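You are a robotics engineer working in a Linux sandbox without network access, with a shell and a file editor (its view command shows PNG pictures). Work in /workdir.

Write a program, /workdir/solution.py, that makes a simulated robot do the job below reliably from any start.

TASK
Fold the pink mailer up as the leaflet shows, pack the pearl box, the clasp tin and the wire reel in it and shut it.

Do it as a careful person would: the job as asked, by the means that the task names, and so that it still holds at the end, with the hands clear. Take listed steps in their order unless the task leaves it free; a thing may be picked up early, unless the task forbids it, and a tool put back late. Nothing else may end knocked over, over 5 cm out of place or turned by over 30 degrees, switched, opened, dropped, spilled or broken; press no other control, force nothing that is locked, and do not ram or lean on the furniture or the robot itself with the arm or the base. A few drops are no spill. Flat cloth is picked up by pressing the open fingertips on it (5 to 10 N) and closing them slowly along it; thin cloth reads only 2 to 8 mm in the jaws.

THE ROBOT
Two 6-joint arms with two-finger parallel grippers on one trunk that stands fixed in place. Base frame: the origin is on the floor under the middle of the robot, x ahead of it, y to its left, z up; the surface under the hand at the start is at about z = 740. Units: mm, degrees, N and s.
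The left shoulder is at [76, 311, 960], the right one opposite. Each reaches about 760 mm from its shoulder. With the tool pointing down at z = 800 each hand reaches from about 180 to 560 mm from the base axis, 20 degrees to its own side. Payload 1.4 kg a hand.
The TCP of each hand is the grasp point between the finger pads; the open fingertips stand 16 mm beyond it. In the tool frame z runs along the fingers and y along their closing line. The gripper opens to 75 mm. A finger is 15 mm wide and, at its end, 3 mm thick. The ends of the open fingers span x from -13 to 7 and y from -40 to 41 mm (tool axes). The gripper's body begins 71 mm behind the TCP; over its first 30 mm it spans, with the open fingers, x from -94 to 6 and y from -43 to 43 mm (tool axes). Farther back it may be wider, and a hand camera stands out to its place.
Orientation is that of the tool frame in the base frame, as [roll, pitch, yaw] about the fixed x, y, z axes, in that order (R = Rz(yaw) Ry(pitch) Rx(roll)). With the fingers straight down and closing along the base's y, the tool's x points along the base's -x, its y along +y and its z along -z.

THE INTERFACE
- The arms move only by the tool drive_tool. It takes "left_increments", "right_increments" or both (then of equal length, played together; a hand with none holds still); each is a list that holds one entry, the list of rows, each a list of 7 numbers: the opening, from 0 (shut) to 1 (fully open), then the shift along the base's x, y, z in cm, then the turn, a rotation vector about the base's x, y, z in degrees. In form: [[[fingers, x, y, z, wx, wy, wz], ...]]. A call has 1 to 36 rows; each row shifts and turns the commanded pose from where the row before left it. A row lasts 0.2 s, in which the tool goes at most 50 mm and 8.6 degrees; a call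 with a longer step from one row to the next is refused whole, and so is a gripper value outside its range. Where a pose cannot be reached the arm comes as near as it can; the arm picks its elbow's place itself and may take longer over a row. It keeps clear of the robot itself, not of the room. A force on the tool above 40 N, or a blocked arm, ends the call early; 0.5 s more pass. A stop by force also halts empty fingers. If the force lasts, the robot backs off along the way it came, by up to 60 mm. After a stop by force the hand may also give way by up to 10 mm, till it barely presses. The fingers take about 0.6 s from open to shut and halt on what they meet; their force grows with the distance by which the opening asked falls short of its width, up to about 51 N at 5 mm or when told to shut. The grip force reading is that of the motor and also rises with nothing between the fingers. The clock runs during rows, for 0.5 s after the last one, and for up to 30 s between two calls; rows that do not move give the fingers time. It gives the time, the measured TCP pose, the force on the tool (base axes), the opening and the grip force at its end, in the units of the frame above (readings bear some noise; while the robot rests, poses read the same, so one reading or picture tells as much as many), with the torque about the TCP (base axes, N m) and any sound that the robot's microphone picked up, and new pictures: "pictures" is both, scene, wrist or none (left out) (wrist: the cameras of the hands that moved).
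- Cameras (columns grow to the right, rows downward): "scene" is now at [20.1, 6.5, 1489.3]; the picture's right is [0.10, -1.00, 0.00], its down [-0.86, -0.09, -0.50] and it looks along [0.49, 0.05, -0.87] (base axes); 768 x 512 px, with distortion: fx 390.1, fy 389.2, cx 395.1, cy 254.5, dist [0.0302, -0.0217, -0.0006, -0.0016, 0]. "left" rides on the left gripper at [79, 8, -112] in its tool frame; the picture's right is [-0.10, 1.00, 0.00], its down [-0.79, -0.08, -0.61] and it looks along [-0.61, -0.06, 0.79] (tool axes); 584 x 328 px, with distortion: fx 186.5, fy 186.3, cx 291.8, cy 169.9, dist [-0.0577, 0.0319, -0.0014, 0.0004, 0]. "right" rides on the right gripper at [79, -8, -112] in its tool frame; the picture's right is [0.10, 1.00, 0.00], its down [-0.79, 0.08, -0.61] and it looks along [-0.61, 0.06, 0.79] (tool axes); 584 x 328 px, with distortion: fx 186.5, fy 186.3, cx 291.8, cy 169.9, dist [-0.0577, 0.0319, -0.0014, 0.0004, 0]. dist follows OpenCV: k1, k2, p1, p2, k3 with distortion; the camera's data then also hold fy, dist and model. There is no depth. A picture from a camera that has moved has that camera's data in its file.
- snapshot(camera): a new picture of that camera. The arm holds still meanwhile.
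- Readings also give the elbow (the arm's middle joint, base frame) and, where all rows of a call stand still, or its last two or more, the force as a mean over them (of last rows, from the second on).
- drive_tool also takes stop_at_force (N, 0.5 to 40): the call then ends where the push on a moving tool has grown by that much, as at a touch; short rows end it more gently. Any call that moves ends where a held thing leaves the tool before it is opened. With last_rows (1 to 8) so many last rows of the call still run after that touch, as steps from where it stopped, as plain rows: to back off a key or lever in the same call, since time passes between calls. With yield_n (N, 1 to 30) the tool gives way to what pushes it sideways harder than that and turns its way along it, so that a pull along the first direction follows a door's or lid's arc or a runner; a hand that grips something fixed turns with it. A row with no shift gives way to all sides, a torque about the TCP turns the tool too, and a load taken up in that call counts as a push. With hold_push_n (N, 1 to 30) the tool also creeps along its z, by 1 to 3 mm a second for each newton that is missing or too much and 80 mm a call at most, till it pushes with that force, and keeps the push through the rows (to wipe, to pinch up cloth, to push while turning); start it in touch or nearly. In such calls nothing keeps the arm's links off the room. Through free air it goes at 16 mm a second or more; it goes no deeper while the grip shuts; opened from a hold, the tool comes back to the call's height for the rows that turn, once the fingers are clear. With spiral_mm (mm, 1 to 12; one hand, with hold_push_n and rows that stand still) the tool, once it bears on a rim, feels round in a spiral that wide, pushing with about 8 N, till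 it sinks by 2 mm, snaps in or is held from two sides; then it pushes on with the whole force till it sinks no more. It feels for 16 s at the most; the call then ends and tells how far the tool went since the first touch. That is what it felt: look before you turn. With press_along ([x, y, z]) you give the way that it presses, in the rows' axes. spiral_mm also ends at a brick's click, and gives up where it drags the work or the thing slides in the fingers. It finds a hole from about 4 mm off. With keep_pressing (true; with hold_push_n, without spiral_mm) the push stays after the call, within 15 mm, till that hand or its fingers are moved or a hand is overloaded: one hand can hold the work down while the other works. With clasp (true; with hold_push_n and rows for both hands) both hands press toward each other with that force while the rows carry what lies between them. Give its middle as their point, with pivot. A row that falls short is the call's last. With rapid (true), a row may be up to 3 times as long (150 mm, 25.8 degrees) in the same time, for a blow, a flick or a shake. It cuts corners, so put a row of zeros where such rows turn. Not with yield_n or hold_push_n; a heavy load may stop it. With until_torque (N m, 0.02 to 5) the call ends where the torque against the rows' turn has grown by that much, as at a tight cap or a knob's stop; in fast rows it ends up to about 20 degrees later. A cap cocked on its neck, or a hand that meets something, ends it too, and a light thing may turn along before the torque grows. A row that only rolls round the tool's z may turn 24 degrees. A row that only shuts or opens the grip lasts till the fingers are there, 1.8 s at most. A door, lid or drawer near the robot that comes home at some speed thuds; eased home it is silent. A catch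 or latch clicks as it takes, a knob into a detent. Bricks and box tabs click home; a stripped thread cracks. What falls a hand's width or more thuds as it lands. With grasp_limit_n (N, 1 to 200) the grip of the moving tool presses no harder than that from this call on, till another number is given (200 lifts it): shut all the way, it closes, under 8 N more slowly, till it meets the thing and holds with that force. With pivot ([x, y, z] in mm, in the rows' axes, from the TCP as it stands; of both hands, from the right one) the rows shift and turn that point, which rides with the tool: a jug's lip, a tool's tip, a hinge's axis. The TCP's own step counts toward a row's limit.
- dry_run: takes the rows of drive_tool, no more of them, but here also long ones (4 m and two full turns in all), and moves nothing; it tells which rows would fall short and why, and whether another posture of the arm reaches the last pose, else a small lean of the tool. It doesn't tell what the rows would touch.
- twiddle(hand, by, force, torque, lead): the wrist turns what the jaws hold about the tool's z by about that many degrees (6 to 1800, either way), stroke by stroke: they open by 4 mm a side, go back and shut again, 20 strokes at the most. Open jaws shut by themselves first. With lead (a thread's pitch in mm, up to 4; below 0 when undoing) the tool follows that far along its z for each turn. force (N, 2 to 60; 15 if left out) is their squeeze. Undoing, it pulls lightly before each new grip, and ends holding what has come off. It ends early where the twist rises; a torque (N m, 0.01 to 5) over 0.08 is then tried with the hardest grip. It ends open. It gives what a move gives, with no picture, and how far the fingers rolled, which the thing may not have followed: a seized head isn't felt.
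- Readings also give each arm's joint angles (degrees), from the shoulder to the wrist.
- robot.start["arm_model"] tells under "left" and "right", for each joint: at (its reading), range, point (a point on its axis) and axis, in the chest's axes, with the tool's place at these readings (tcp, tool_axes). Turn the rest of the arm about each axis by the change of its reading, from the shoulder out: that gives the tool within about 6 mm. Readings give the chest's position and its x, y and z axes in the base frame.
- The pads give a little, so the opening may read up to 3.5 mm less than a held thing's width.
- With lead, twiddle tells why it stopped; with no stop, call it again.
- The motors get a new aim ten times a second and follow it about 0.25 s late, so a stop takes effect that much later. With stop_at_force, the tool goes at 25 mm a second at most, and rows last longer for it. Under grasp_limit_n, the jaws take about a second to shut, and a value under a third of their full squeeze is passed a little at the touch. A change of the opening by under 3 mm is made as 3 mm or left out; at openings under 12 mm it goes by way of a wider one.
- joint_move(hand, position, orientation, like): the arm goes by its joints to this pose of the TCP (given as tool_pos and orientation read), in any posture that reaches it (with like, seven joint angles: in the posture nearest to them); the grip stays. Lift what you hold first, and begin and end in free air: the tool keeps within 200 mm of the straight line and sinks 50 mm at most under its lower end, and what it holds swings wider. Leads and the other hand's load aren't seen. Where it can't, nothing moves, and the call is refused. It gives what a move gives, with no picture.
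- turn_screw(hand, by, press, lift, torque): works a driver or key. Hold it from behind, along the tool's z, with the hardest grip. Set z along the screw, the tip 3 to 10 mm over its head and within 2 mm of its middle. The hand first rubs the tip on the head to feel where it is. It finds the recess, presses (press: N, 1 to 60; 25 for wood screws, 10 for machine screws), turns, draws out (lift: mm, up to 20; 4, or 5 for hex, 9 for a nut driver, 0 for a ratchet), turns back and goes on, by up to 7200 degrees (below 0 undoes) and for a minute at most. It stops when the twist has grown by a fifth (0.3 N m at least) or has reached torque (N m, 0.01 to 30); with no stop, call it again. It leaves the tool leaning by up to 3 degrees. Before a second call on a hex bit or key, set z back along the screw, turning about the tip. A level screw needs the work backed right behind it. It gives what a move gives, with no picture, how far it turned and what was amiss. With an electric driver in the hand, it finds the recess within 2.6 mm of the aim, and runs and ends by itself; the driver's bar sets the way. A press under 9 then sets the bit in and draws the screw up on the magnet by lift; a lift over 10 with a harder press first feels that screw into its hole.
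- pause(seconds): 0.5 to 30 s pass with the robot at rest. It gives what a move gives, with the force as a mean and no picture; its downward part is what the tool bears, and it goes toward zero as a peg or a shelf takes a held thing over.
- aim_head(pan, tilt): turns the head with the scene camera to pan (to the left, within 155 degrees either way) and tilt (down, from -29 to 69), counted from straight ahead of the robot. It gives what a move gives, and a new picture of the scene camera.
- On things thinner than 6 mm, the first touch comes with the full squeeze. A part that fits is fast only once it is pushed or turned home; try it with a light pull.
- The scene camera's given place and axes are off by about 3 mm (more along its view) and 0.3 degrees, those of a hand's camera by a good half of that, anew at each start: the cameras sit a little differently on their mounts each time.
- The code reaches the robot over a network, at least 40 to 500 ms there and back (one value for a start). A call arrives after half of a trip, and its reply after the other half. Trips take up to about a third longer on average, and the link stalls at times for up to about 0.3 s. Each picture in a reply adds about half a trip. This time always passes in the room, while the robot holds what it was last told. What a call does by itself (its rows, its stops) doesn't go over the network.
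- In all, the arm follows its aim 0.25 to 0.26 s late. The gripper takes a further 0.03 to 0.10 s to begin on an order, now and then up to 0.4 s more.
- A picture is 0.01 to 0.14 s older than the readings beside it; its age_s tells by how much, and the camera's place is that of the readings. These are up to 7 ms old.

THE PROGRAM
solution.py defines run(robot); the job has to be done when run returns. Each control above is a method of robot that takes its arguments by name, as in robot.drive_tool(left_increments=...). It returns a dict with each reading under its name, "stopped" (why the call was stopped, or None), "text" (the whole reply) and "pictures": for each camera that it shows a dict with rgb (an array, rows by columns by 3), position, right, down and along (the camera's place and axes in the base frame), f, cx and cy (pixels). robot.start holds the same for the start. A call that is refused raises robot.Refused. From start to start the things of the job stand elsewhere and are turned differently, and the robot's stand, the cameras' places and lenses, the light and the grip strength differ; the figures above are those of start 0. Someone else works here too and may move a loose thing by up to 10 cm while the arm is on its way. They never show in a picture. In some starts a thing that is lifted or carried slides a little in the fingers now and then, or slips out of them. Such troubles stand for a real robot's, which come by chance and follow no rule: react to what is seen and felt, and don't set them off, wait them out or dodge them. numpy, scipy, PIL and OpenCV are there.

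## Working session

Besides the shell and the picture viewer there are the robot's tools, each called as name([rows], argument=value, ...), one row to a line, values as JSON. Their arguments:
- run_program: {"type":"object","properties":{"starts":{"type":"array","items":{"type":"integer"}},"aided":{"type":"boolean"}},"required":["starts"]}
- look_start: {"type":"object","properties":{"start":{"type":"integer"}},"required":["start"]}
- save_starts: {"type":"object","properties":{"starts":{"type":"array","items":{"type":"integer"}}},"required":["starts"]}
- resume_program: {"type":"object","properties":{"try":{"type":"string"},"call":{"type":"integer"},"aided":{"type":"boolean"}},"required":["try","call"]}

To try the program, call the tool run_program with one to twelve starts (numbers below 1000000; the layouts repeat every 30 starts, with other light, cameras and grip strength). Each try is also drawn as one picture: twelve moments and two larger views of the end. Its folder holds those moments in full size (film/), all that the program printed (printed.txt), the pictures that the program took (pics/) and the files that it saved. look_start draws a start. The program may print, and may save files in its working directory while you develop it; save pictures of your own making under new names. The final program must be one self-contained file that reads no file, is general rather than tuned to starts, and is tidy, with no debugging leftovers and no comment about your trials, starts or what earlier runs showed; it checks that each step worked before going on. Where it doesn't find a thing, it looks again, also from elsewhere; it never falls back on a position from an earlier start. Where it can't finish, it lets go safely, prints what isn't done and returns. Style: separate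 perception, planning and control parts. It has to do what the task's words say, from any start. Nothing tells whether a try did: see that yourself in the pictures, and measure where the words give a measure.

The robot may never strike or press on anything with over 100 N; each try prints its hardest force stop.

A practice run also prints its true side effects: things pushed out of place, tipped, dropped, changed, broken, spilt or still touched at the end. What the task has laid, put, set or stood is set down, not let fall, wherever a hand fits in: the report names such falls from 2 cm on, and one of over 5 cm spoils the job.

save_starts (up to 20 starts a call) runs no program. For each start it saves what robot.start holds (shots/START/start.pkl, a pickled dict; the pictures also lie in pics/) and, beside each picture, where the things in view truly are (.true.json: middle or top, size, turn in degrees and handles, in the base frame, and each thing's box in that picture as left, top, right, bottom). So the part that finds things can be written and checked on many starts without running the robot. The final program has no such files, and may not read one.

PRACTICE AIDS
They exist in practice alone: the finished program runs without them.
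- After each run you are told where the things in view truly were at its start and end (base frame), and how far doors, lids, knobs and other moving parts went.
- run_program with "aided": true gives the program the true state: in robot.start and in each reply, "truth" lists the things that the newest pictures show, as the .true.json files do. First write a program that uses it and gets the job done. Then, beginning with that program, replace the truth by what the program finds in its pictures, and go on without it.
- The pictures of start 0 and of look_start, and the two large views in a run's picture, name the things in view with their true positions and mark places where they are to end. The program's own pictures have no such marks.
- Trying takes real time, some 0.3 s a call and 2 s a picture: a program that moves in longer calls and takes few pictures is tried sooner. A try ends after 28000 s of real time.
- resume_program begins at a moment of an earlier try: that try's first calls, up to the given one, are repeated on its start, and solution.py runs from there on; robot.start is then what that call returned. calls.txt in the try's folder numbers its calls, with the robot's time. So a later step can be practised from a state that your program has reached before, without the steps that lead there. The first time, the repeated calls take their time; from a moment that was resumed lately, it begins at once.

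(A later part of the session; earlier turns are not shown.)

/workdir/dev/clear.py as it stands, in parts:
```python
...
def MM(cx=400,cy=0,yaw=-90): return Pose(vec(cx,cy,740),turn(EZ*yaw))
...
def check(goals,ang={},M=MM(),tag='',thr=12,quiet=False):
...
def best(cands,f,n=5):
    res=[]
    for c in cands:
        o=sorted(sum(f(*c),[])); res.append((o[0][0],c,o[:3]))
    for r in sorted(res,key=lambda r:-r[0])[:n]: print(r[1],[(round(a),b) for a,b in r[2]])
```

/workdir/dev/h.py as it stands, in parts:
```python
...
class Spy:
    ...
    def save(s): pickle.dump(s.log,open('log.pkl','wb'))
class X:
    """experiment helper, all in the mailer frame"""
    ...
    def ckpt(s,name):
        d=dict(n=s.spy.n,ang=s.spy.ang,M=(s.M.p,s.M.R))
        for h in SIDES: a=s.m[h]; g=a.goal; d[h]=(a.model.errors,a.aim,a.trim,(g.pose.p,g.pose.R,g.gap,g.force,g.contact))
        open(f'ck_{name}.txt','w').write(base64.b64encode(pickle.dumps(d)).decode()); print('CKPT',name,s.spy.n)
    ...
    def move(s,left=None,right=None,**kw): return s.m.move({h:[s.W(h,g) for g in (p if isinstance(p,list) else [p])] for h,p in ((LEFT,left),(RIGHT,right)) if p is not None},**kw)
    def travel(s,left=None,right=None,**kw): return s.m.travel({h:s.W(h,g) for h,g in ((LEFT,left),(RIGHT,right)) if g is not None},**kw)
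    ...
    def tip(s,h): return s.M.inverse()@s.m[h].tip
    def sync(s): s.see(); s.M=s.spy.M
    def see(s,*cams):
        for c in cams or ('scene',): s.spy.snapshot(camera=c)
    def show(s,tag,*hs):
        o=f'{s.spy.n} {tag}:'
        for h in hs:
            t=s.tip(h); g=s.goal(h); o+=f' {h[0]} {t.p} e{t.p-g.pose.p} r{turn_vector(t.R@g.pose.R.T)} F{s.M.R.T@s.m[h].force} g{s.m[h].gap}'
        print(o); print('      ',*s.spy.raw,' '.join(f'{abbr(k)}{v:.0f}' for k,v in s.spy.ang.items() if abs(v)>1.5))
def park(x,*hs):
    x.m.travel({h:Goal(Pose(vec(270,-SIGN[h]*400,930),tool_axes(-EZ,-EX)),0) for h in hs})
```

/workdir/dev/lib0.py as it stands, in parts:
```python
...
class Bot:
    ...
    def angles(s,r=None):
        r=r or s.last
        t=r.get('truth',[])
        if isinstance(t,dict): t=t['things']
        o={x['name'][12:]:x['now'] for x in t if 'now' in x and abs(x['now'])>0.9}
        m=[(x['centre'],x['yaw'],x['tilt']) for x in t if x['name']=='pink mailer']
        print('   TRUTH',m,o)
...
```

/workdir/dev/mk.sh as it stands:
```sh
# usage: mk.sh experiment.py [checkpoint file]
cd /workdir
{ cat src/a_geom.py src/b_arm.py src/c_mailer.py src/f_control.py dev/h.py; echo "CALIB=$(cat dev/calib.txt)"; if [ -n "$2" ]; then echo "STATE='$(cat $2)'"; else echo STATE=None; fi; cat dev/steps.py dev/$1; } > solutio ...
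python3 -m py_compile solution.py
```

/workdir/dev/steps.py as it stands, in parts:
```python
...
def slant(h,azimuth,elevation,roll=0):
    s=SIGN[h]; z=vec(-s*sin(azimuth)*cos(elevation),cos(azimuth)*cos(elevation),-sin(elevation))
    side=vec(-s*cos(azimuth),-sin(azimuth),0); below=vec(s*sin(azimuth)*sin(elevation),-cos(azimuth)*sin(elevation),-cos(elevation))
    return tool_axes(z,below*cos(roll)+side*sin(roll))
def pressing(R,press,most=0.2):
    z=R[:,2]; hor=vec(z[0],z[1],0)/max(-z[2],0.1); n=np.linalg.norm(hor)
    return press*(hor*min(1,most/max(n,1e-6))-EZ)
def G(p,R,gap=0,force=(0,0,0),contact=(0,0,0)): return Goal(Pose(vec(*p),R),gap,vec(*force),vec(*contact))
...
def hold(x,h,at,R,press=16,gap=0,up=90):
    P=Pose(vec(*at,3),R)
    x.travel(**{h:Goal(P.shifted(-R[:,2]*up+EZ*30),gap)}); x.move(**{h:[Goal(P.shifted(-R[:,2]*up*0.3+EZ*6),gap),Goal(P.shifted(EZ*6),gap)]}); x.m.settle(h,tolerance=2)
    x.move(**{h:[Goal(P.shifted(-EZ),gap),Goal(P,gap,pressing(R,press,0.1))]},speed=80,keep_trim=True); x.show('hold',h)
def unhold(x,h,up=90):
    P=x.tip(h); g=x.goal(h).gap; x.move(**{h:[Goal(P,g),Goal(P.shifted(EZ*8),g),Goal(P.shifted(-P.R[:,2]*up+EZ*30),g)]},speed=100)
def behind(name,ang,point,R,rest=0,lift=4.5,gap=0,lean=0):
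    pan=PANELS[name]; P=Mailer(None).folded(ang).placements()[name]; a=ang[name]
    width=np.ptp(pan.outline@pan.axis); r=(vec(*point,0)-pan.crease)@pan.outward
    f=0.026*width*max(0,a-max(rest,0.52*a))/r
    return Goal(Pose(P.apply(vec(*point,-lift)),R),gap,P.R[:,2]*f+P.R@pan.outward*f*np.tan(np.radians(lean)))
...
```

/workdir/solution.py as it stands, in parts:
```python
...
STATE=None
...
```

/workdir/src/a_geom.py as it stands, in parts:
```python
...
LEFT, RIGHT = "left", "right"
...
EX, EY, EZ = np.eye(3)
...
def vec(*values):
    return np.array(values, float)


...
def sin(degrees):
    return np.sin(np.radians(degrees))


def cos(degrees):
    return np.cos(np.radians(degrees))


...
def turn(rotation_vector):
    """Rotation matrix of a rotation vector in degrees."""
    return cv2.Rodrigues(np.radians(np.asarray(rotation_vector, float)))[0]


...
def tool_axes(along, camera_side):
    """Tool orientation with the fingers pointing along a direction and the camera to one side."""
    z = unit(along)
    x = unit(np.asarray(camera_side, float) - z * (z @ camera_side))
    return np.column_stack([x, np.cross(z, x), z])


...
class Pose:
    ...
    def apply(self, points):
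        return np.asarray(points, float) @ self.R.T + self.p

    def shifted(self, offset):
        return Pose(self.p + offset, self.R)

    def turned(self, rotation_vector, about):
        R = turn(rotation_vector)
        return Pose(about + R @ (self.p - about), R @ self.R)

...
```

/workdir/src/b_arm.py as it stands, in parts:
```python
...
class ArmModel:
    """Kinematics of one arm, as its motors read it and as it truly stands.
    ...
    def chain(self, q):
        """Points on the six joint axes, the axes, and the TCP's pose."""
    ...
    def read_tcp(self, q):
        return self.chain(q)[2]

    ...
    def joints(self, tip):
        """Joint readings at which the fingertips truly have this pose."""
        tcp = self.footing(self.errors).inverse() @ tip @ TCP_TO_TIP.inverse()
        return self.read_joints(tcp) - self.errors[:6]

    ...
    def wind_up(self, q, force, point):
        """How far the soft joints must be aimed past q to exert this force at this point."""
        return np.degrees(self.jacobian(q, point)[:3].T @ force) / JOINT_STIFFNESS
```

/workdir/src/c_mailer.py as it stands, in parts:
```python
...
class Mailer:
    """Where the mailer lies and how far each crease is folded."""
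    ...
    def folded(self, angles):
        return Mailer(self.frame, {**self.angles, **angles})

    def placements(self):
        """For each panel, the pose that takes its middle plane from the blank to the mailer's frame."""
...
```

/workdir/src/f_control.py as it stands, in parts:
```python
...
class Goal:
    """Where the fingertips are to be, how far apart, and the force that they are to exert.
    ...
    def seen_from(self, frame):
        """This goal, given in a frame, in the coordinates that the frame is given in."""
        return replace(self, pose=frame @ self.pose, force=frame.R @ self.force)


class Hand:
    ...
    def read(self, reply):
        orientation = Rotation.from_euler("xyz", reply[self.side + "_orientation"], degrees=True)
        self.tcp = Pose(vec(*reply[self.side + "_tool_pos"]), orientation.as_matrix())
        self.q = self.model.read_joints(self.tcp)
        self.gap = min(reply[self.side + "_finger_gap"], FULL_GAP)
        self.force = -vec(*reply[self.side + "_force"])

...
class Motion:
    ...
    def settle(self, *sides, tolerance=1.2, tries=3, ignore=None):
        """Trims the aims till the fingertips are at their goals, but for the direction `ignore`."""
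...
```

run_program(starts=[8], aided=true)

```text
start 8: the program ran to its end; ended at 57 s after 33 calls; force stops 0; side effects: none; picture: runs/031_start8/film.png
truly, at the start (base frame, mm): pink mailer middle [394.0, -21.0, 741.0], turned -88.0 degrees; pearl box middle [666.0, 266.0, 748.0], turned 91.0 degrees; pink mailer inside top [398.0, -21.0, 743.0], turned -88.0 degrees; clasp tin middle [423.0, 296.0, 748.0], turned 148.0 degrees; wire reel middle [491.0, -398.0, 748.0], turned 29.0 degrees; pink mailer right wall top middle [400.0, -186.0, 741.0], turned to 0.0 degrees (shut 90.0, open 0.0); pink mailer right outer wall middle [399.0, -151.0, 741.0], turned to -0.0 degrees (shut 90.0, open 0.0); pink mailer right front ear middle [312.0, -144.0, 741.0], turned to -0.0 degrees (shut 90.0, open 0.0); pink mailer right inner wall middle [402.0, -220.0, 741.0], turned to 0.0 degrees (shut 90.0, open 0.0); pink mailer left front ear middle [303.0, 95.0, 741.0], turned to -0.0 degrees (shut 90.0, open 0.0); pink mailer left outer wall middle [389.0, 109.0, 741.0], turned to -0.0 degrees (shut 90.0, open 0.0); pink mailer left wall top middle [387.0, 144.0, 741.0], turned to 0.0 degrees (shut 90.0, open 0.0); pink mailer right back ear middle [485.0, -138.0, 741.0], turned to 0.0 degrees (shut 90.0, open 0.0); pink mailer left inner wall middle [386.0, 178.0, 741.0], turned to 0.0 degrees (shut 90.0, open 0.0); pink mailer front wall middle [306.0, -25.0, 741.0], turned to 0.0 degrees (shut 90.0, open 0.0); pink mailer left back ear middle [476.0, 102.0, 741.0], turned to 0.0 degrees (shut 90.0, open 0.0)
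truly, at the end (base frame, mm): pink mailer middle [375.0, -22.0, 742.0], turned -89.0 degrees; pearl box middle [666.0, 266.0, 748.0], turned 91.0 degrees; pink mailer inside top [379.0, -22.0, 743.0], turned -89.0 degrees; clasp tin middle [423.0, 296.0, 748.0], turned 148.0 degrees; wire reel middle [491.0, -398.0, 748.0], turned 29.0 degrees; pink mailer right inner wall middle [377.0, -221.0, 742.0], turned to -0.0 degrees (shut 90.0, open 0.0); pink mailer right wall top middle [376.0, -186.0, 742.0], turned to -0.0 degrees (shut 90.0, open 0.0); pink mailer left inner wall middle [373.0, 178.0, 742.0], turned to -0.0 degrees (shut 90.0, open 0.0); pink mailer right front ear middle [289.0, -142.0, 742.0], turned to 0.1 degrees (shut 90.0, open 0.0); pink mailer right outer wall middle [376.0, -152.0, 742.0], turned to 0.0 degrees (shut 90.0, open 0.0); pink mailer left wall top middle [373.0, 143.0, 742.0], turned to -0.0 degrees (shut 90.0, open 0.0); pink mailer left front ear middle [287.0, 98.0, 742.0], turned to 0.2 degrees (shut 90.0, open 0.0); pink mailer left outer wall middle [374.0, 108.0, 742.0], turned to 0.0 degrees (shut 90.0, open 0.0); pink mailer right back ear middle [463.0, -141.0, 742.0], turned to 0.0 degrees (shut 90.0, open 0.0); pink mailer left back ear middle [461.0, 99.0, 742.0], turned to 0.1 degrees (shut 90.0, open 0.0); pink mailer front wall middle [287.0, -22.0, 742.0], turned to 0.1 degrees (shut 90.0, open 0.0)
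truly, parts that move: pink mailer right wall top turns from 90 (shut) to 0 (open) degrees: 0 at the start, 0 to 0 on the way, -0 at the end; pink mailer right outer wall turns from 90 (shut) to 0 (open) degrees: -0 at the start, -0 to 0.1 on the way, 0 at the end; pink mailer right front ear turns from 90 (shut) to 0 (open) degrees: -0 at the start, -0 to 0.1 on the way, 0.1 at the end; pink mailer right inner wall turns from 90 (shut) to 0 (open) degrees: 0 at the start, 0 to 0 on the way, -0 at the end; pink mailer left front ear turns from 90 (shut) to 0 (open) degrees: -0 at the start, -0 to 0.2 on the way, 0.2 at the end; pink mailer left outer wall turns from 90 (shut) to 0 (open) degrees: -0 at the start, -0 to 0.2 on the way, 0 at the end; pink mailer left wall top turns from 90 (shut) to 0 (open) degrees: 0 at the start, 0 to 0 on the way, -0 at the end; pink mailer right back ear turns from 90 (shut) to 0 (open) degrees: 0 at the start, 0 to 0 on the way, 0 at the end
10 shut: r [ 36.8 -94.6   2.7] e[-1.1 -2.9  2.3] r[-0.9  1.1  0.2] F[ -2.7  -0.1 -17.2] g59.8
       [391.0, -21.0, 742.0] -88.0 0 
12 up 7: r [ 37.2 -94.2   5.6] e[-0.7 -3.2  1.4] r[0.2 0.5 0. ] F[ -1.9   1.4 -18.1] g59.6
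       [391.0, -21.0, 742.0] -88.0 0 FW6
16 shut: r [ 36.6 -96.    2.6] e[-1.3 -4.4  2.2] r[-0.8  0.9  0.5] F[ -2.4   0.3 -18.9] g58.3
       [390.0, -21.0, 742.0] -88.0 0 
18 up 13: r [ 37.  -94.9   9.2] e[-0.9 -5.   2. ] r[-0.2  0.2  0.4] F[ -2.    0.2 -17.7] g58.3
       [390.0, -21.0, 741.0] -88.0 0 FW12
22 shut: r [ 36.  -96.8   2.6] e[-1.9 -5.1  2.3] r[-1.4  0.8  0.3] F[ -2.6   2.  -20.6] g57.9
       [389.0, -21.0, 742.0] -88.0 0 
24 up 22: r [ 36.8 -90.3  10.1] e[-1.1 -1.7 -1.7] r[-0.1  1.   0. ] F[ -0.9  -0.2 -15.4] g33.7
       [384.0, -21.0, 742.0] -89.0 0 
28 shut: r [  36.1 -106.1    3.3] e[ -1.8 -14.4   2.9] r[-3.   0.6  0.5] F[ -3.2   2.9 -22.4] g55.2
       [381.0, -21.0, 742.0] -89.0 0 
30 up 42: r [ 37.6 -83.8   4.8] e[ -0.3  -1.3 -15.2] r[0.5 0.6 0.3] F[  0.9  -3.4 -10.9] g0.0
       [376.0, -21.0, 742.0] -89.0 0 
33 end:
       [375.0, -22.0, 742.0] -89.0 0
```

```bash
cd /workdir && cat >> dev/steps.py <<'EOF'
def pinch2(x,h,edge,out,length,R0,angles,press=17,grip=8,off=0,tilt=3,inward=3,wait=3,trace=False):
    gap=min(75,length+off+8); mid=edge-out*(length+off-gap/2); axis=np.cross(out,EZ)
    P=Pose(mid,R0).turned(axis*-tilt,mid)
    s=np.sign(P.R[:,1]@-out); B=vec(0,s*gap/2,0); side=pressing(R0,press,0.15)
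    x.travel(**{h:Goal(P.shifted(EZ*60),gap)})
    x.move(**{h:Goal(P.shifted(EZ*7),gap)}); x.m.settle(h)
    x.move(**{h:[Goal(P,gap,contact=B),Goal(P,gap,side,B*0.6)]},speed=60,keep_trim=True)
    piv=Pose(x.tip(h).p,P.R).apply(B); piv[2]=2
    def at(a,f,g,share=1):
        Q=Pose(piv,turn(axis*a)@P.R); b=vec(0,s*g/2,0); return Goal(Pose(Q.apply(-b),Q.R),0,(side-out*inward)*f/press,b*share)
    x.move(**{h:at(0,press,length+off,0.6)},keep_trim=True,rest=5,grasp_limit_n=grip); g=x.m[h].gap+2
    if trace:
        x.see(h); x.show('shut',h)
        for a in angles:
            x.move(**{h:at(a,press,g)},keep_trim=True,speed=70,pictures='wrist'); x.show(f'{a:.0f} grip {x.spy.log[-1]["r"][h+"_gripper_force"]}',h)
            if x.m[h].gap<g-15: break
        x.spy.pause(seconds=wait)
    else: x.move(**{h:[at(a,press,g) for a in angles]},keep_trim=True,speed=70,rest=wait*5)
    print('pinch',g-2,x.m[h].gap,x.m[h].force)
    gap=min(75,x.m[h].gap+12); a=angles[-1]*0.7; Q=at(a,4,g).pose
    x.move(**{h:[at(a,4,g),Goal(Q.shifted(EZ*2),gap),Goal(Q.shifted(EZ*5),gap),Goal(Q.shifted(-Q.R[:,2]*30+EZ*10),gap),Goal(Pose(mid+EZ*75,R0),gap)]},keep_trim=True,speed=80)
EOF
cat > dev/e15.py <<'EOF'
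def run(robot):
    x=X(robot,8,STATE)
    try:
        park(x,LEFT,RIGHT); x.sync()
        pinch2(x,RIGHT,vec(40,-119.5,0),-EY,63,slant(RIGHT,90,65),(8,12,15,18,22,27,34,42),off=7,trace=True); park(x,RIGHT); x.sync(); x.show('end')
    finally: x.spy.save()
EOF
sh dev/mk.sh e15.py
```

```text
(no output)
```

run_program(starts=[8], aided=true)

```text
start 8: the program ran to its end; ended at 37 s after 22 calls; force stops 0; side effects: none; picture: runs/032_start8/film.png
truly, at the start (base frame, mm): pink mailer middle [394.0, -21.0, 741.0], turned -88.0 degrees; pearl box middle [666.0, 266.0, 748.0], turned 91.0 degrees; pink mailer inside top [398.0, -21.0, 743.0], turned -88.0 degrees; clasp tin middle [423.0, 296.0, 748.0], turned 148.0 degrees; wire reel middle [491.0, -398.0, 748.0], turned 29.0 degrees; pink mailer right wall top middle [400.0, -186.0, 741.0], turned to 0.0 degrees (shut 90.0, open 0.0); pink mailer right outer wall middle [399.0, -151.0, 741.0], turned to -0.0 degrees (shut 90.0, open 0.0); pink mailer right front ear middle [312.0, -144.0, 741.0], turned to -0.0 degrees (shut 90.0, open 0.0); pink mailer right inner wall middle [402.0, -220.0, 741.0], turned to 0.0 degrees (shut 90.0, open 0.0); pink mailer left front ear middle [303.0, 95.0, 741.0], turned to -0.0 degrees (shut 90.0, open 0.0); pink mailer left outer wall middle [389.0, 109.0, 741.0], turned to -0.0 degrees (shut 90.0, open 0.0); pink mailer left wall top middle [387.0, 144.0, 741.0], turned to 0.0 degrees (shut 90.0, open 0.0); pink mailer right back ear middle [485.0, -138.0, 741.0], turned to 0.0 degrees (shut 90.0, open 0.0); pink mailer left inner wall middle [386.0, 178.0, 741.0], turned to 0.0 degrees (shut 90.0, open 0.0); pink mailer front wall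 middle [306.0, -25.0, 741.0], turned to 0.0 degrees (shut 90.0, open 0.0); pink mailer left back ear middle [476.0, 102.0, 741.0], turned to 0.0 degrees (shut 90.0, open 0.0)
truly, at the end (base frame, mm): pink mailer middle [394.0, -21.0, 742.0], turned -88.0 degrees; pearl box middle [666.0, 266.0, 748.0], turned 91.0 degrees; pink mailer inside top [398.0, -21.0, 743.0], turned -88.0 degrees; clasp tin middle [423.0, 296.0, 748.0], turned 148.0 degrees; wire reel middle [491.0, -398.0, 748.0], turned 29.0 degrees; pink mailer right inner wall middle [401.0, -220.0, 742.0], turned to -0.0 degrees (shut 90.0, open 0.0); pink mailer right wall top middle [400.0, -186.0, 742.0], turned to -0.0 degrees (shut 90.0, open 0.0); pink mailer left inner wall middle [386.0, 178.0, 742.0], turned to -0.0 degrees (shut 90.0, open 0.0); pink mailer right front ear middle [314.0, -144.0, 752.0], turned to 0.0 degrees (shut 90.0, open 0.0); pink mailer right outer wall middle [399.0, -151.0, 742.0], turned to 0.3 degrees (shut 90.0, open 0.0); pink mailer left wall top middle [387.0, 144.0, 742.0], turned to -0.0 degrees (shut 90.0, open 0.0); pink mailer left front ear middle [304.0, 96.0, 752.0], turned to 0.0 degrees (shut 90.0, open 0.0); pink mailer left outer wall middle [389.0, 109.0, 742.0], turned to 0.0 degrees (shut 90.0, open 0.0); pink mailer right back ear middle [485.0, -137.0, 742.0], turned to 0.0 degrees (shut 90.0, open 0.0); pink mailer left back ear middle [476.0, 102.0, 742.0], turned to -0.0 degrees (shut 90.0, open 0.0); pink mailer front wall middle [308.0, -24.0, 752.0], turned to 19.6 degrees (shut 90.0, open 0.0)
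truly, parts that move: pink mailer right wall top turns from 90 (shut) to 0 (open) degrees: 0 at the start, 0 to 0 on the way, -0 at the end; pink mailer right outer wall turns from 90 (shut) to 0 (open) degrees: -0 at the start, -0 to 0.3 on the way, 0.3 at the end; pink mailer right front ear turns from 90 (shut) to 0 (open) degrees: -0 at the start, -0 to -0 on the way, 0 at the end; pink mailer right inner wall turns from 90 (shut) to 0 (open) degrees: 0 at the start, 0 to 0 on the way, -0 at the end; pink mailer left front ear turns from 90 (shut) to 0 (open) degrees: -0 at the start, -0 to -0 on the way, 0 at the end; pink mailer left outer wall turns from 90 (shut) to 0 (open) degrees: -0 at the start, -0 to 0.1 on the way, 0 at the end; pink mailer left wall top turns from 90 (shut) to 0 (open) degrees: 0 at the start, 0 to 0 on the way, -0 at the end; pink mailer right back ear turns from 90 (shut) to 0 (open) degrees: 0 at the start, 0 to 0 on the way, 0 at the end
10 shut: r [ 38.1 -90.2   2.9] e[ 0.5 -3.7  2.7] r[-0.6  0.7  0.3] F[ -0.7  -0.6 -15. ] g62.0
       [393.0, -21.0, 742.0] -88.0 0 
11 8 grip 11.5: r [ 39.7 -90.2   6.8] e[ 2.2 -6.8  2. ] r[-0.6  0.3  0.2] F[ -3.5   5.8 -16.3] g58.3
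       [393.0, -21.0, 742.0] -88.0 0 FW8
12 12 grip 11.6: r [ 39.8 -90.    8.6] e[ 2.3 -6.9  1.6] r[-0.4  0.5  0.1] F[ -4.6   5.4 -16.1] g58.3
       [393.0, -21.0, 741.0] -88.0 0 FW12
13 15 grip 11.2: r [ 40.5 -89.   10.2] e[ 2.9 -6.2  1.6] r[-0.5  0.4  0.1] F[ -1.2   5.5 -16.7] g58.3
       [393.0, -21.0, 741.0] -88.0 0 FW15
14 18 grip 11.5: r [ 40.5 -88.5  12.2] e[ 3.  -6.1  2. ] r[-0.7  0.1  0.1] F[ -3.2   4.8 -14.6] g58.3
       [393.0, -21.0, 741.0] -88.0 0 FW18
15 22 grip 10.2: r [ 41.  -87.5  13.6] e[ 3.4 -5.8  1.2] r[-0.3 -0.2  0.1] F[ -2.6   5.7 -16.3] g58.1
       [393.0, -21.0, 741.0] -88.0 0 FW21
16 27 grip 10.6: r [ 41.  -86.1  16.7] e[ 3.4 -5.4  1.7] r[-0.8 -0.4  0.1] F[ -3.    3.7 -17.4] g58.1
       [393.0, -21.0, 741.0] -88.0 0 FW27
17 34 grip 10.6: r [ 41.1 -84.2  20.1] e[ 3.6 -5.2  1.6] r[-0.5 -0.7  0.2] F[ -3.    5.7 -15.5] g58.1
       [393.0, -21.0, 741.0] -88.0 0 FW33
18 42 grip 10.4: r [ 41.2 -80.9  24. ] e[ 3.6 -4.5  1.9] r[-0.4 -1.2  0.4] F[ -3.    8.9 -17.7] g58.1
       [393.0, -21.0, 741.0] -88.0 0 FW41
pinch 62.0 58.1 [  8.8   3.3 -17.7]
22 end:
       [394.0, -21.0, 742.0] -88.0 0 FW20
```

```bash
cd /workdir && cat > dev/t.py <<'EOF'
exec(open('/workdir/dev/clear.py').read())
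W='front wall'; M=MM(392)
H=G((0,25,3),slant(LEFT,100,60,90),0,(0,0,-16))
def cmd(h,g,M):
    m=ArmModel(h); w=g.seen_from(M); q=m.joints(w.pose); d=1.06*m.wind_up(q,w.force,w.pose.apply(w.contact)); b=m.read_tcp(q+d)
    print('      cam',b.apply(vec(79,0,-112)),'W',m.chain(q+d)[0][3])
for roll in (90,-90):
  for az,el in ((40,55),(30,62),(55,50)):
    print('---',roll,az,el)
    for a in (20,45,90,150):
        g=behind(W,{W:a},(45,-106.5),slant(RIGHT,az,el,roll))
        check({LEFT:H,RIGHT:g},{W:a},M,f'{a}',thr=20); 
        if a==20: cmd(RIGHT,g,M)
EOF
python3 dev/t.py | sed 's/ l q[^r]*wind[0-9]*//'
```

```text
--- 90 40 55
20  r q[ 41.  22. 155. -32.  90.  90.] mg20 wind8 | r.finger-front wall 5, r.cam-plate 5
      cam [186. -31. 862.] W [ 206. -175.  964.]
45  r q[ 39.  17. 153. -25.  89.  89.] mg22 wind22 | r.cam-plate 3, r.finger-front wall 4, r.finger-right front ear 18
90  r q[ 34.  16. 146. -16.  87.  85.] mg29 wind35 | r.finger-front wall 5, r.finger-right front ear 16
150  r q[ 30.  26. 137. -18.  84.  81.] mg37 wind25 | r.finger-front wall 15
--- 90 30 62
20  r q[ 44.  19. 150. -16.  97. 103.] mg15 wind8 | r.finger-front wall 6, r.cam-plate 8
      cam [201.  -6. 870.] W [ 213. -152.  981.]
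45  r q[ 43.  15. 147. -10.  96. 101.] mg16 wind21 | r.finger-front wall 4, r.cam-plate 18, r.finger-right front ear 19
90  r q[ 38.  15. 140.  -3.  94.  97.] mg20 wind36 | r.finger-front wall 5
150  r q[ 33.  25. 132.  -5.  91.  92.] mg26 wind22 | r.finger-front wall 18
--- 90 55 50
20  r q[ 34.  26. 155. -39.  76.  73.] mg20 wind8 | r.finger-front wall 5, r.cam-plate 7
      cam [181. -66. 854.] W [ 222. -192.  952.]
45  r q[ 32.  21. 152. -31.  76.  72.] mg23 wind20 | r.finger-front wall 2, r.cam-plate 4
90  r q[ 29.  19. 145. -21.  73.  69.] mg30 wind35 | r.finger-front wall -1, r.finger-right front ear 17
150  r q[ 25.  30. 135. -20.  71.  66.] mg40 wind26 | r.finger-front wall 11
--- -90 40 55
20  r q[ 62.  24. 150. -27. 103. -71.] mg25 wind7 | r.motor-plate 0, r.wrist-plate 0, r.finger-front wall 5
      cam [ 282. -148.  861.] W [ 159. -111.  966.]
45  r q[ 60.  19. 149. -21. 102. -73.] mg26 wind17 | r.finger-front wall 2, r.wrist-plate 4, r.motor-plate 10
90  r q[ 54.  17. 144. -15.  98. -78.] mg31 wind25 | r.finger-front wall 10
150  r q[ 47.  26. 138. -18.  94. -84.] mg34 wind24 | 
--- -90 30 62
20  r q[ 63.  24. 140.  -8. 105. -60.] mg35 wind6 | r.wrist-plate 2, r.finger-front wall 7, r.motor-plate 10
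      cam [ 275. -139.  869.] W [176. -73. 983.]
45  r q[ 61.  21. 138.  -3. 104. -62.] mg37 wind15 | r.finger-front wall 6, r.wrist-plate 16
90  r q[ 56.  20. 133.   2. 102. -67.] mg42 wind25 | r.finger-front wall 9
150  r q[ 49.  28. 127.  -2.  99. -73.] mg45 wind17 | 
--- -90 55 50
20  r q[ 57.  25. 159. -44.  91. -89.] mg16 wind8 | r.motor-plate 0, r.wrist-plate 0, r.finger-front wall 4
      cam [ 305. -153.  856.] W [ 156. -153.  951.]
45  r q[ 55.  19. 158. -36.  90. -90.] mg17 wind19 | r.finger-front wall 3, r.wrist-plate 4, r.motor-plate 10
90  r q[ 48.  16. 152. -28.  86. -95.] mg22 wind28 | r.finger-front wall 9
150  r q[  41.   26.  145.  -29.   81. -100.] mg18 wind29 | r.finger-front wall 18
```

```bash
cd /workdir && cat >> dev/steps.py <<'EOF'
def front_goal(a,X0=35,rest=20,aim=(0,25)):
    W='front wall'; e=np.interp(a,(20,90,150),(76,72,62)); R=tool_axes(vec(-0.15,cos(e),-sin(e)),EX)
    P=Mailer(None).folded({W:a}).placements()[W]; M=4.94*max(0,a-max(rest,0.6*(a-12)))
    if a<80:
        edge=P.apply(vec(X0,-119.5,-1.5)); p=edge+R[:,2]*16-EY*5.5; F=EY*M/(63*sin(a)); c=(0,0,-16)
    else:
        p=P.apply(vec(X0,-104,-4.5)); F=P.R[:,2]*M/47.5; c=(0,0,0)
    F=F+EX*F[1]*(aim[0]-X0)/max(aim[1]-p[1],80)
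    return G(p,R,0,F,c)
def front_wall(x,top=152,trace=True):
    h=RIGHT
    hold(x,LEFT,(0,25),slant(LEFT,100,60,90))
    g=front_goal(20); s=Goal(g.pose.shifted(-EY*14+EZ*0))
    x.travel(right=Goal(s.pose.shifted(EZ*70))); x.move(right=s); x.m.settle(h,tolerance=2)
    for seq in ((20,30,45),(60,75,90),(105,120,135),(145,top)):
        x.move(right=[front_goal(a) for a in seq],speed=70)
        if trace: x.see(); x.show(f'{seq[-1]}',h)
    x.m.settle(h); x.spy.pause(seconds=8); x.see(); x.show('held',h,LEFT)
    g=front_goal(90,rest=90)
    x.move(right=[front_goal(a,rest=88) for a in (135,120,105,90)]+[Goal(g.pose.shifted(-EY*15)),Goal(g.pose.shifted(-EY*15+EZ*60))],speed=80); x.see(); x.show('off',h)
    unhold(x,LEFT)
EOF
cat > dev/e16.py <<'EOF'
def run(robot):
    x=X(robot,8,STATE); A=(8,16,25,34,44)
    try:
        park(x,LEFT,RIGHT); x.sync()
        pinch2(x,RIGHT,vec(147,83,0),EX,52,slant(RIGHT,0,62),A,off=7); x.sync()
        pinch2(x,RIGHT,vec(230,0,0),EX,62,slant(RIGHT,0,68),A,off=7); x.sync()
        pinch2(x,RIGHT,vec(40,-119.5,0),-EY,63,slant(RIGHT,90,65),A,off=7); park(x,RIGHT); x.sync()
        pinch2(x,LEFT,vec(-230,0,0),-EX,62,slant(LEFT,0,68),A,off=7); park(x,LEFT); x.sync(); x.show('end'); x.ckpt('pinched')
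        front_wall(x); park(x,LEFT,RIGHT); x.sync(); x.show('end'); x.ckpt('front')
    finally: x.spy.save()
EOF
sh dev/mk.sh e16.py
```

```text
(no output)
```

run_program(starts=[8], aided=true)

```text
start 8: the program ran to its end; ended at 140 s after 63 calls; force stops 0; side effects: none; picture: runs/033_start8/film.png
truly, at the start (base frame, mm): pink mailer middle [394.0, -21.0, 741.0], turned -88.0 degrees; pearl box middle [666.0, 266.0, 748.0], turned 91.0 degrees; pink mailer inside top [398.0, -21.0, 743.0], turned -88.0 degrees; clasp tin middle [423.0, 296.0, 748.0], turned 148.0 degrees; wire reel middle [491.0, -398.0, 748.0], turned 29.0 degrees; pink mailer right wall top middle [400.0, -186.0, 741.0], turned to 0.0 degrees (shut 90.0, open 0.0); pink mailer right outer wall middle [399.0, -151.0, 741.0], turned to -0.0 degrees (shut 90.0, open 0.0); pink mailer right front ear middle [312.0, -144.0, 741.0], turned to -0.0 degrees (shut 90.0, open 0.0); pink mailer right inner wall middle [402.0, -220.0, 741.0], turned to 0.0 degrees (shut 90.0, open 0.0); pink mailer left front ear middle [303.0, 95.0, 741.0], turned to -0.0 degrees (shut 90.0, open 0.0); pink mailer left outer wall middle [389.0, 109.0, 741.0], turned to -0.0 degrees (shut 90.0, open 0.0); pink mailer left wall top middle [387.0, 144.0, 741.0], turned to 0.0 degrees (shut 90.0, open 0.0); pink mailer right back ear middle [485.0, -138.0, 741.0], turned to 0.0 degrees (shut 90.0, open 0.0); pink mailer left inner wall middle [386.0, 178.0, 741.0], turned to 0.0 degrees (shut 90.0, open 0.0); pink mailer front wall middle [306.0, -25.0, 741.0], turned to 0.0 degrees (shut 90.0, open 0.0); pink mailer left back ear middle [476.0, 102.0, 741.0], turned to 0.0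 degrees (shut 90.0, open 0.0)
truly, at the end (base frame, mm): pink mailer middle [393.0, -23.0, 741.0], turned -88.0 degrees; pearl box middle [666.0, 266.0, 748.0], turned 91.0 degrees; pink mailer inside top [397.0, -23.0, 743.0], turned -88.0 degrees; clasp tin middle [423.0, 296.0, 748.0], turned 148.0 degrees; wire reel middle [491.0, -398.0, 748.0], turned 29.0 degrees; pink mailer right inner wall middle [401.0, -220.0, 752.0], turned to 19.2 degrees (shut 90.0, open 0.0); pink mailer right front ear middle [333.0, -144.0, 771.0], turned to -16.2 degrees (shut 90.0, open 0.0); pink mailer left inner wall middle [384.0, 175.0, 750.0], turned to 16.5 degrees (shut 90.0, open 0.0); pink mailer right wall top middle [400.0, -188.0, 742.0], turned to -0.4 degrees (shut 90.0, open 0.0); pink mailer right outer wall middle [398.0, -153.0, 742.0], turned to 0.0 degrees (shut 90.0, open 0.0); pink mailer left wall top middle [386.0, 142.0, 742.0], turned to -0.5 degrees (shut 90.0, open 0.0); pink mailer left front ear middle [323.0, 93.0, 771.0], turned to -16.2 degrees (shut 90.0, open 0.0); pink mailer left outer wall middle [387.0, 107.0, 742.0], turned to 0.1 degrees (shut 90.0, open 0.0); pink mailer right back ear middle [484.0, -138.0, 750.0], turned to 19.4 degrees (shut 90.0, open 0.0); pink mailer left back ear middle [474.0, 101.0, 742.0], turned to 0.0 degrees (shut 90.0, open 0.0); pink mailer front wall middle [335.0, -25.0, 773.0], turned to 88.3 degrees (shut 90.0, open 0.0)
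truly, parts that move: pink mailer right wall top turns from 90 (shut) to 0 (open) degrees: 0 at the start, -0.4 to 1.1 on the way, -0.4 at the end; pink mailer right outer wall turns from 90 (shut) to 0 (open) degrees: -0 at the start, -0.1 to 0.1 on the way, 0 at the end; pink mailer right front ear turns from 90 (shut) to 0 (open) degrees: -0 at the start, -33.4 to -0 on the way, -16.2 at the end; pink mailer right inner wall turns from 90 (shut) to 0 (open) degrees: 0 at the start, 0 to 41.7 on the way, 19.2 at the end; pink mailer left front ear turns from 90 (shut) to 0 (open) degrees: -0 at the start, -33.4 to -0 on the way, -16.2 at the end; pink mailer left outer wall turns from 90 (shut) to 0 (open) degrees: -0 at the start, -0.1 to 0.1 on the way, 0.1 at the end; pink mailer left wall top turns from 90 (shut) to 0 (open) degrees: 0 at the start, -0.5 to 3.3 on the way, -0.5 at the end; pink mailer right back ear turns from 90 (shut) to 0 (open) degrees: 0 at the start, 0 to 42.2 on the way, 19.4 at the end
pinch 55.4 48.8 [  2.1   4.8 -17. ]
pinch 60.9 57.4 [  3.6   4.5 -18.7]
pinch 63.400000000000006 51.7 [  2.9   2.6 -15.4]
pinch 66.7 60.3 [  3.3  -3.7 -18.3]
40 end:
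       [392.0, -23.0, 742.0] -88.0 0 RIW19 RBE20 LIW16 FW21
CKPT pinched 40
43 hold: l [ 1.5 25.6  4.2] e[1.5 0.6 1.2] r[ 0.3 -0.  -0.1] F[  1.3  -1.1 -17.7] g0.0
       [392.0, -23.0, 741.0] -88.0 0 RIW19 RBE20 LIW16 FW21
47 45: r [  32.5 -105.1   26.3] e[-0.1 -1.7 -3.4] r[-0.3 -0.3  0.1] F[-0.3  1.8  2.7] g0.0
       [392.0, -23.0, 741.0] -88.0 0 RIW19 RBE19 LIW16 FW40
49 90: r [ 32.5 -57.1  48.9] e[-2.5  3.9 -0.1] r[0.8 0.6 0. ] F[-2.4  5.9 -0.4] g0.0
       [392.0, -23.0, 741.0] -88.0 0 RIW19 RBE19 LIW16 FW91
51 135: r [ 31.1 -24.1  36.3] e[-3.9  2.  -1.9] r[-0.3  1.   0.2] F[-0.3  3.5 -3.5] g0.0
       [392.0, -23.0, 741.0] -88.0 0 RIW19 RBE19 LIW16 FW134
53 152: r [ 30.5 -20.5  32.3] e[-4.5 -3.9  4.6] r[-0.9  1.1  0.4] F[ -2.    5.7 -12. ] g0.0
       [392.0, -23.0, 741.0] -88.0 0 RFE-12 RIW19 LFE-12 RBE19 LIW16 FW141
58 held: r [ 30.9 -16.5  26.9] e[-4.1  0.1 -0.9] r[-0.   0.6  0.6] F[  0.3   7.9 -10.7] g0.0 l [ 1.5 25.7  4.2] e[1.5 0.7 1.2] r[ 0.3  0.1 -0.1] F[  2.1   0.4 -17.1] g0.0
       [393.0, -23.0, 741.0] -88.0 0 RFE-33 RIW19 LFE-33 RBE19 LIW16 FW148
60 off: r [ 38.3 -75.2 109.5] e[3.3 0.8 0.5] r[-0.1 -0.1  0. ] F[-1.1 -1.1  1.3] g0.0
       [393.0, -23.0, 741.0] -88.0 0 RFE-16 RIW19 LFE-16 RBE19 LIW16 FW88
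63 end:
       [393.0, -23.0, 741.0] -88.0 0 RFE-16 RIW19 LFE-16 RBE19 LIW16 FW88
CKPT front 63
```

```bash
cd /workdir && cat > dev/t.py <<'EOF'
exec(open('/workdir/dev/clear.py').read())
W='back wall'; M=MM(392)
base={'front wall':88,'left front ear':-16,'right front ear':-16,'left inner wall':19,'right inner wall':19}
def ang(a): 
    e=np.interp(a,(0,105,135,150),(22,22,0,-33)); return {**base,W:a,'right back ear':e,'left back ear':min(e,0)}
H1=G((20,-10,3),slant(LEFT,10,58,-90),0,(0,0,-16))
H2=G((-160,-15,3),slant(LEFT,90,45,0),70,(0,0,-16))
for a in (0,60,112): check({LEFT:H1},ang(a),M,f'H1 {a}',thr=20)
for a in (90,120,135,150): check({LEFT:H2},ang(a),M,f'H2 {a}',thr=20)
for a,X in ((20,100),(45,98),(45,72),(62,70),(90,70),(112,70),(130,70),(150,70)):
    print('theta',a,X)
    def f(az,el,roll):
        g=behind(W,{W:a},(X,104 if X<90 else 96),slant(RIGHT,az,el,roll))
        return [[x if 'finger-right back ear' not in x[1] else (x[0]+25,x[1]) for x in check({RIGHT:g},ang(a),M,quiet=True) if x[1]!='r.finger-back wall']]
    best(itertools.product((85,95,105,115),(15,25,35,45),(90,60)),f,3)
EOF
python3 dev/t.py
```

```text
H1 0  l q[ 58.  45. 104.   8. 113. -47.] mg65 wind90 | l.finger-front wall -17, l.body-front wall 8, l.finger-right front ear 12, l.body-right front ear 15
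H1 60  l q[ 58.  45. 104.   8. 113. -47.] mg65 wind90 | l.finger-front wall -17, l.body-front wall 8, l.finger-right front ear 12, l.body-right front ear 15
H1 112  l q[ 58.  45. 104.   8. 113. -47.] mg65 wind90 | l.finger-front wall -17, l.body-front wall 8, l.finger-right front ear 12, l.body-right front ear 15
H2 90  l q[  8.  33. 125.  14.  46. -79.] mg39 wind59 | l.finger-left inner wall 11
H2 120  l q[  8.  33. 125.  14.  46. -79.] mg39 wind59 | l.finger-left inner wall 11, l.body-left lid wing 14, l.finger-left back ear 15
H2 135  l q[  8.  33. 125.  14.  46. -79.] mg39 wind59 | l.finger-left inner wall 11, l.finger-left back ear 14
H2 150  l q[  8.  33. 125.  14.  46. -79.] mg39 wind59 | l.finger-left inner wall 11
theta 20 100
(85, 35, 90) [(14, 'r.finger-right lid wing'), (15, 'r.finger-right back ear'), (25, 'r.body-table')]
(85, 45, 60) [(13, 'r.finger-right lid wing'), (22, 'r.finger-lid'), (24, 'r.finger-right back ear')]
(85, 45, 90) [(13, 'r.finger-right lid wing'), (18, 'r.finger-right back ear'), (26, 'r.finger-lid')]
theta 45 98
(85, 25, 90) [(19, 'r.finger-right lid wing'), (24, 'r.body-table'), (25, 'r.body-right inner wall')]
(95, 25, 90) [(14, 'r.body-right lid wing'), (16, 'r.finger-right lid wing'), (24, 'r.body-table')]
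(85, 35, 90) [(12, 'r.body-right lid wing'), (13, 'r.finger-right lid wing'), (21, 'r.finger-right back ear')]
theta 45 72
(85, 15, 90) [(7, 'r.finger-right lid wing'), (8, 'r.finger-lid'), (11, 'r.body-right lid wing')]
(95, 15, 90) [(2, 'r.body-right lid wing'), (6, 'r.finger-right lid wing'), (8, 'r.finger-lid')]
(85, 25, 90) [(-2, 'r.finger-right lid wing'), (1, 'r.body-right lid wing'), (6, 'r.finger-lid')]
theta 62 70
(85, 15, 90) [(8, 'r.body-right lid wing'), (8, 'r.finger-right lid wing'), (9, 'r.finger-lid')]
(95, 15, 90) [(2, 'r.body-right lid wing'), (8, 'r.finger-lid'), (8, 'r.finger-right lid wing')]
(85, 15, 60) [(-3, 'r.cam-right inner wall'), (2, 'r.finger-right lid wing'), (2, 'r.body-right lid wing')]
theta 90 70
(105, 15, 90) [(11, 'r.finger-lid'), (12, 'r.joint'), (12, 'r.finger-right lid wing')]
(105, 25, 90) [(9, 'r.finger-lid'), (9, 'r.finger-right lid wing'), (16, 'r.body-right lid wing')]
(95, 15, 90) [(8, 'r.finger-lid'), (9, 'r.finger-right lid wing'), (9, 'r.body-right lid wing')]
theta 112 70
(105, 15, 90) [(14, 'r.finger-lid'), (16, 'r.finger-right lid wing'), (19, 'r.joint')]
(115, 35, 90) [(14, 'r.joint'), (14, 'r.finger-lid'), (17, 'r.finger-right lid wing')]
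(115, 45, 90) [(13, 'r.finger-lid'), (17, 'r.finger-right lid wing'), (20, 'r.joint')]
theta 130 70
(115, 35, 90) [(18, 'r.finger-lid'), (21, 'r.finger-right lid wing'), (21, 'r.joint')]
(115, 45, 90) [(18, 'r.finger-lid'), (20, 'r.finger-right lid wing'), (27, 'r.joint')]
(105, 15, 90) [(17, 'r.finger-lid'), (18, 'r.body-right inner wall'), (18, 'r.body-right back ear')]
theta 150 70
(115, 45, 90) [(22, 'r.finger-lid'), (24, 'r.finger-right lid wing'), (25, 'r.body-right back ear')]
(115, 45, 60) [(20, 'r.finger-lid'), (22, 'r.finger-right lid wing'), (32, 'r.body-right back ear')]
(115, 35, 60) [(20, 'r.finger-lid'), (20, 'r.body-right back ear'), (22, 'r.finger-right lid wing')]
```

```bash
cd /workdir && cat > dev/t.py <<'EOF'
exec(open('/workdir/dev/clear.py').read())
W='back wall'; M=MM(392)
base={'front wall':88,'left front ear':-16,'right front ear':-16,'left inner wall':19,'right inner wall':19}
def ang(a): 
    e=np.interp(a,(0,105,135,150),(22,22,0,-33)); return {**base,W:a,'right back ear':e,'left back ear':min(e,0)}
def f(X,Y,az,el,roll):
    H1=G((X,Y,3),slant(LEFT,az,el,roll),0,(0,0,-16))
    return [check({LEFT:H1,RIGHT:behind(W,{W:102},(78,100),slant(RIGHT,95,22,90))},ang(102),M,quiet=True)]
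def f2(*c): return [[x for x in f(*c)[0] if not x[1].startswith('r.')]]
best(itertools.product((15,),(-15,-5),(20,45,70,90),(48,58,68),(-90,-45,0,45)),f2,8)
for a,X in ((15,102),(30,100),(40,92),(50,84),(62,80),(75,78),(90,78),(102,78)):
  for r in (94,):
    print('theta',a,X)
    def f(az,el,roll):
        g=behind(W,{W:a},(X,r),slant(RIGHT,az,el,roll))
        return [[x if 'finger-right back ear' not in x[1] else (x[0]+25,x[1]) for x in check({RIGHT:g},ang(a),M,quiet=True) if x[1]!='r.finger-back wall']]
    best(itertools.product((80,88,96),(15,22,30,36),(90,)),f,2)
EOF
python3 dev/t.py
```

```text
(15, -15, 45, 68, -45) [(11, 'l.body-front wall'), (13, 'l.finger-front wall'), (29, 'l.body-lid')]
(15, -5, 45, 68, -45) [(8, 'l.body-front wall'), (19, 'l.body-lid'), (20, 'l.body-right lid wing')]
(15, -5, 20, 58, -45) [(6, 'l.finger-front wall'), (7, 'l.body-front wall'), (10, 'l.body-lid')]
(15, -15, 70, 68, -45) [(4, 'l.cam-left lid wing'), (6, 'l.finger-front wall'), (7, 'l.body-front wall')]
(15, -15, 45, 58, -45) [(3, 'l.finger-front wall'), (5, 'l.body-front wall'), (9, 'l.cam-left front ear')]
(15, -15, 20, 68, -45) [(2, 'l.body-lid'), (8, 'l.finger-front wall'), (13, 'l.body-front wall')]
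(15, -5, 45, 58, -45) [(1, 'l.body-front wall'), (10, 'l.finger-front wall'), (16, 'l.cam-front wall')]
(15, -15, 20, 58, -45) [(-1, 'l.finger-front wall'), (11, 'l.body-front wall'), (20, 'l.body-lid')]
theta 15 102
(88, 36, 90) [(16, 'r.finger-right back ear'), (17, 'r.finger-right lid wing'), (23, 'r.body-table')]
(80, 36, 90) [(15, 'r.finger-right back ear'), (21, 'r.finger-right lid wing'), (23, 'r.body-right inner wall')]
theta 30 100
(80, 30, 90) [(16, 'r.finger-right back ear'), (17, 'r.finger-right lid wing'), (20, 'r.body-right inner wall')]
(80, 36, 90) [(12, 'r.finger-right back ear'), (15, 'r.finger-right lid wing'), (27, 'r.body-right inner wall')]
theta 40 92
(88, 22, 90) [(15, 'r.body-table'), (15, 'r.finger-right lid wing'), (20, 'r.body-right lid wing')]
(80, 30, 90) [(14, 'r.finger-right lid wing'), (15, 'r.finger-right back ear'), (22, 'r.body-right lid wing')]
theta 50 84
(80, 22, 90) [(16, 'r.body-right inner wall'), (17, 'r.finger-right lid wing'), (20, 'r.finger-right back ear')]
(88, 22, 90) [(12, 'r.body-right lid wing'), (15, 'r.finger-right lid wing'), (19, 'r.finger-lid')]
theta 62 80
(96, 15, 90) [(13, 'r.body-table'), (14, 'r.body-right lid wing'), (16, 'r.joint')]
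(88, 15, 90) [(13, 'r.body-table'), (16, 'r.joint'), (18, 'r.body-right lid wing')]
theta 75 78
(96, 15, 90) [(16, 'r.body-right lid wing'), (16, 'r.joint'), (18, 'r.body-table')]
(88, 15, 90) [(14, 'r.body-right inner wall'), (16, 'r.joint'), (18, 'r.body-table')]
theta 90 78
(96, 15, 90) [(18, 'r.joint'), (19, 'r.body-right lid wing'), (20, 'r.body-right inner wall')]
(88, 15, 90) [(12, 'r.body-right inner wall'), (17, 'r.joint'), (17, 'r.body-right lid wing')]
theta 102 78
(96, 22, 90) [(19, 'r.finger-lid'), (19, 'r.finger-right lid wing'), (23, 'r.body-right lid wing')]
(96, 15, 90) [(16, 'r.body-right inner wall'), (18, 'r.joint'), (19, 'r.body-right wall top')]
```

```bash
cd /workdir && cat >> dev/steps.py <<'EOF'
def back_goal(a,rest=0,Xs=None,lean=0):
    T=(0,15,30,40,50,62,90,102,120,135,150)
    X=np.interp(a,T,(104,102,99,92,84,80,76,74,72,70,70)) if Xs is None else Xs
    Y=np.interp(a,T,(92,93,94,94,95,96,99,100,102,104,104))
    az=np.interp(a,T,(86,85,82,84,84,88,95,98,106,110,110)); el=np.interp(a,T,(36,35,30,25,22,19,18,22,30,38,42))
    g=behind('back wall',{'back wall':a},(X,Y),slant(RIGHT,az,el,90),rest=rest,lean=-lean)
    g.force=g.force+Mailer(None).folded({'back wall':a}).placements()['back wall'].R[:,2]*25*cos(a)/40
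    return g
def back_wall1(x,trace=True):
    h=RIGHT
    hold(x,LEFT,(15,-12),slant(LEFT,50,70,-40))
    R=slant(h,86,36,90)
    x.travel(right=G((180,92,70),R)); x.move(right=G((160,92,6),R)); x.m.settle(h)
    x.move(right=[G((150,92,4),R),G((125,92,4),R),G((106,92,6),R,0,(-0.5,0,1))],speed=60,keep_trim=True)
    if trace: x.see(); x.show('under',h)
    for seq in ((15,30),(40,50),(62,75),(90,102)):
        x.move(right=[back_goal(a) for a in seq],speed=70)
        if trace: x.see(); x.show(f'{seq[-1]}',h)
    x.spy.pause(seconds=4)
    g=back_goal(50,60,80)
    x.move(right=[back_goal(a,60) for a in (90,75,62)]+[g,Goal(g.pose.shifted(EX*90+EZ*15))],speed=80); x.see(); x.show('off',h)
    unhold(x,LEFT)
def back_wall2(x,top=152,trace=True):
    h=RIGHT
    hold(x,LEFT,(-160,-15),slant(LEFT,90,45,0),gap=70)
    g=back_goal(48,60,80)
    x.travel(right=Goal(g.pose.shifted(EX*90+EZ*15))); x.move(right=g); x.m.settle(h,tolerance=2)
    for seq in ((62,75,90),(102,112,122),(135,145,top)):
        x.move(right=[back_goal(a,58,lean=22) for a in seq],speed=70)
        if trace: x.see(); x.show(f'{seq[-1]}',h)
    x.m.settle(h); x.spy.pause(seconds=8); x.see(); x.show('held',h,LEFT)
    g=back_goal(75,88)
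    x.move(right=[back_goal(a,88,lean=22) for a in (135,120,105,90)]+[g,Goal(g.pose.shifted(EX*100+EZ*15))],speed=80); x.see(); x.show('off',h)
    unhold(x,LEFT)
EOF
cat > dev/e17.py <<'EOF'
def run(robot):
    x=X(robot,8,STATE)
    try:
        back_wall1(x); x.ckpt('back1'); x.sync()
        back_wall2(x); park(x,LEFT,RIGHT); x.sync(); x.show('end'); x.ckpt('back')
    finally: x.spy.save()
EOF
sh dev/mk.sh e17.py runs/033_start8/ck_front.txt
```

```text
(no output)
```

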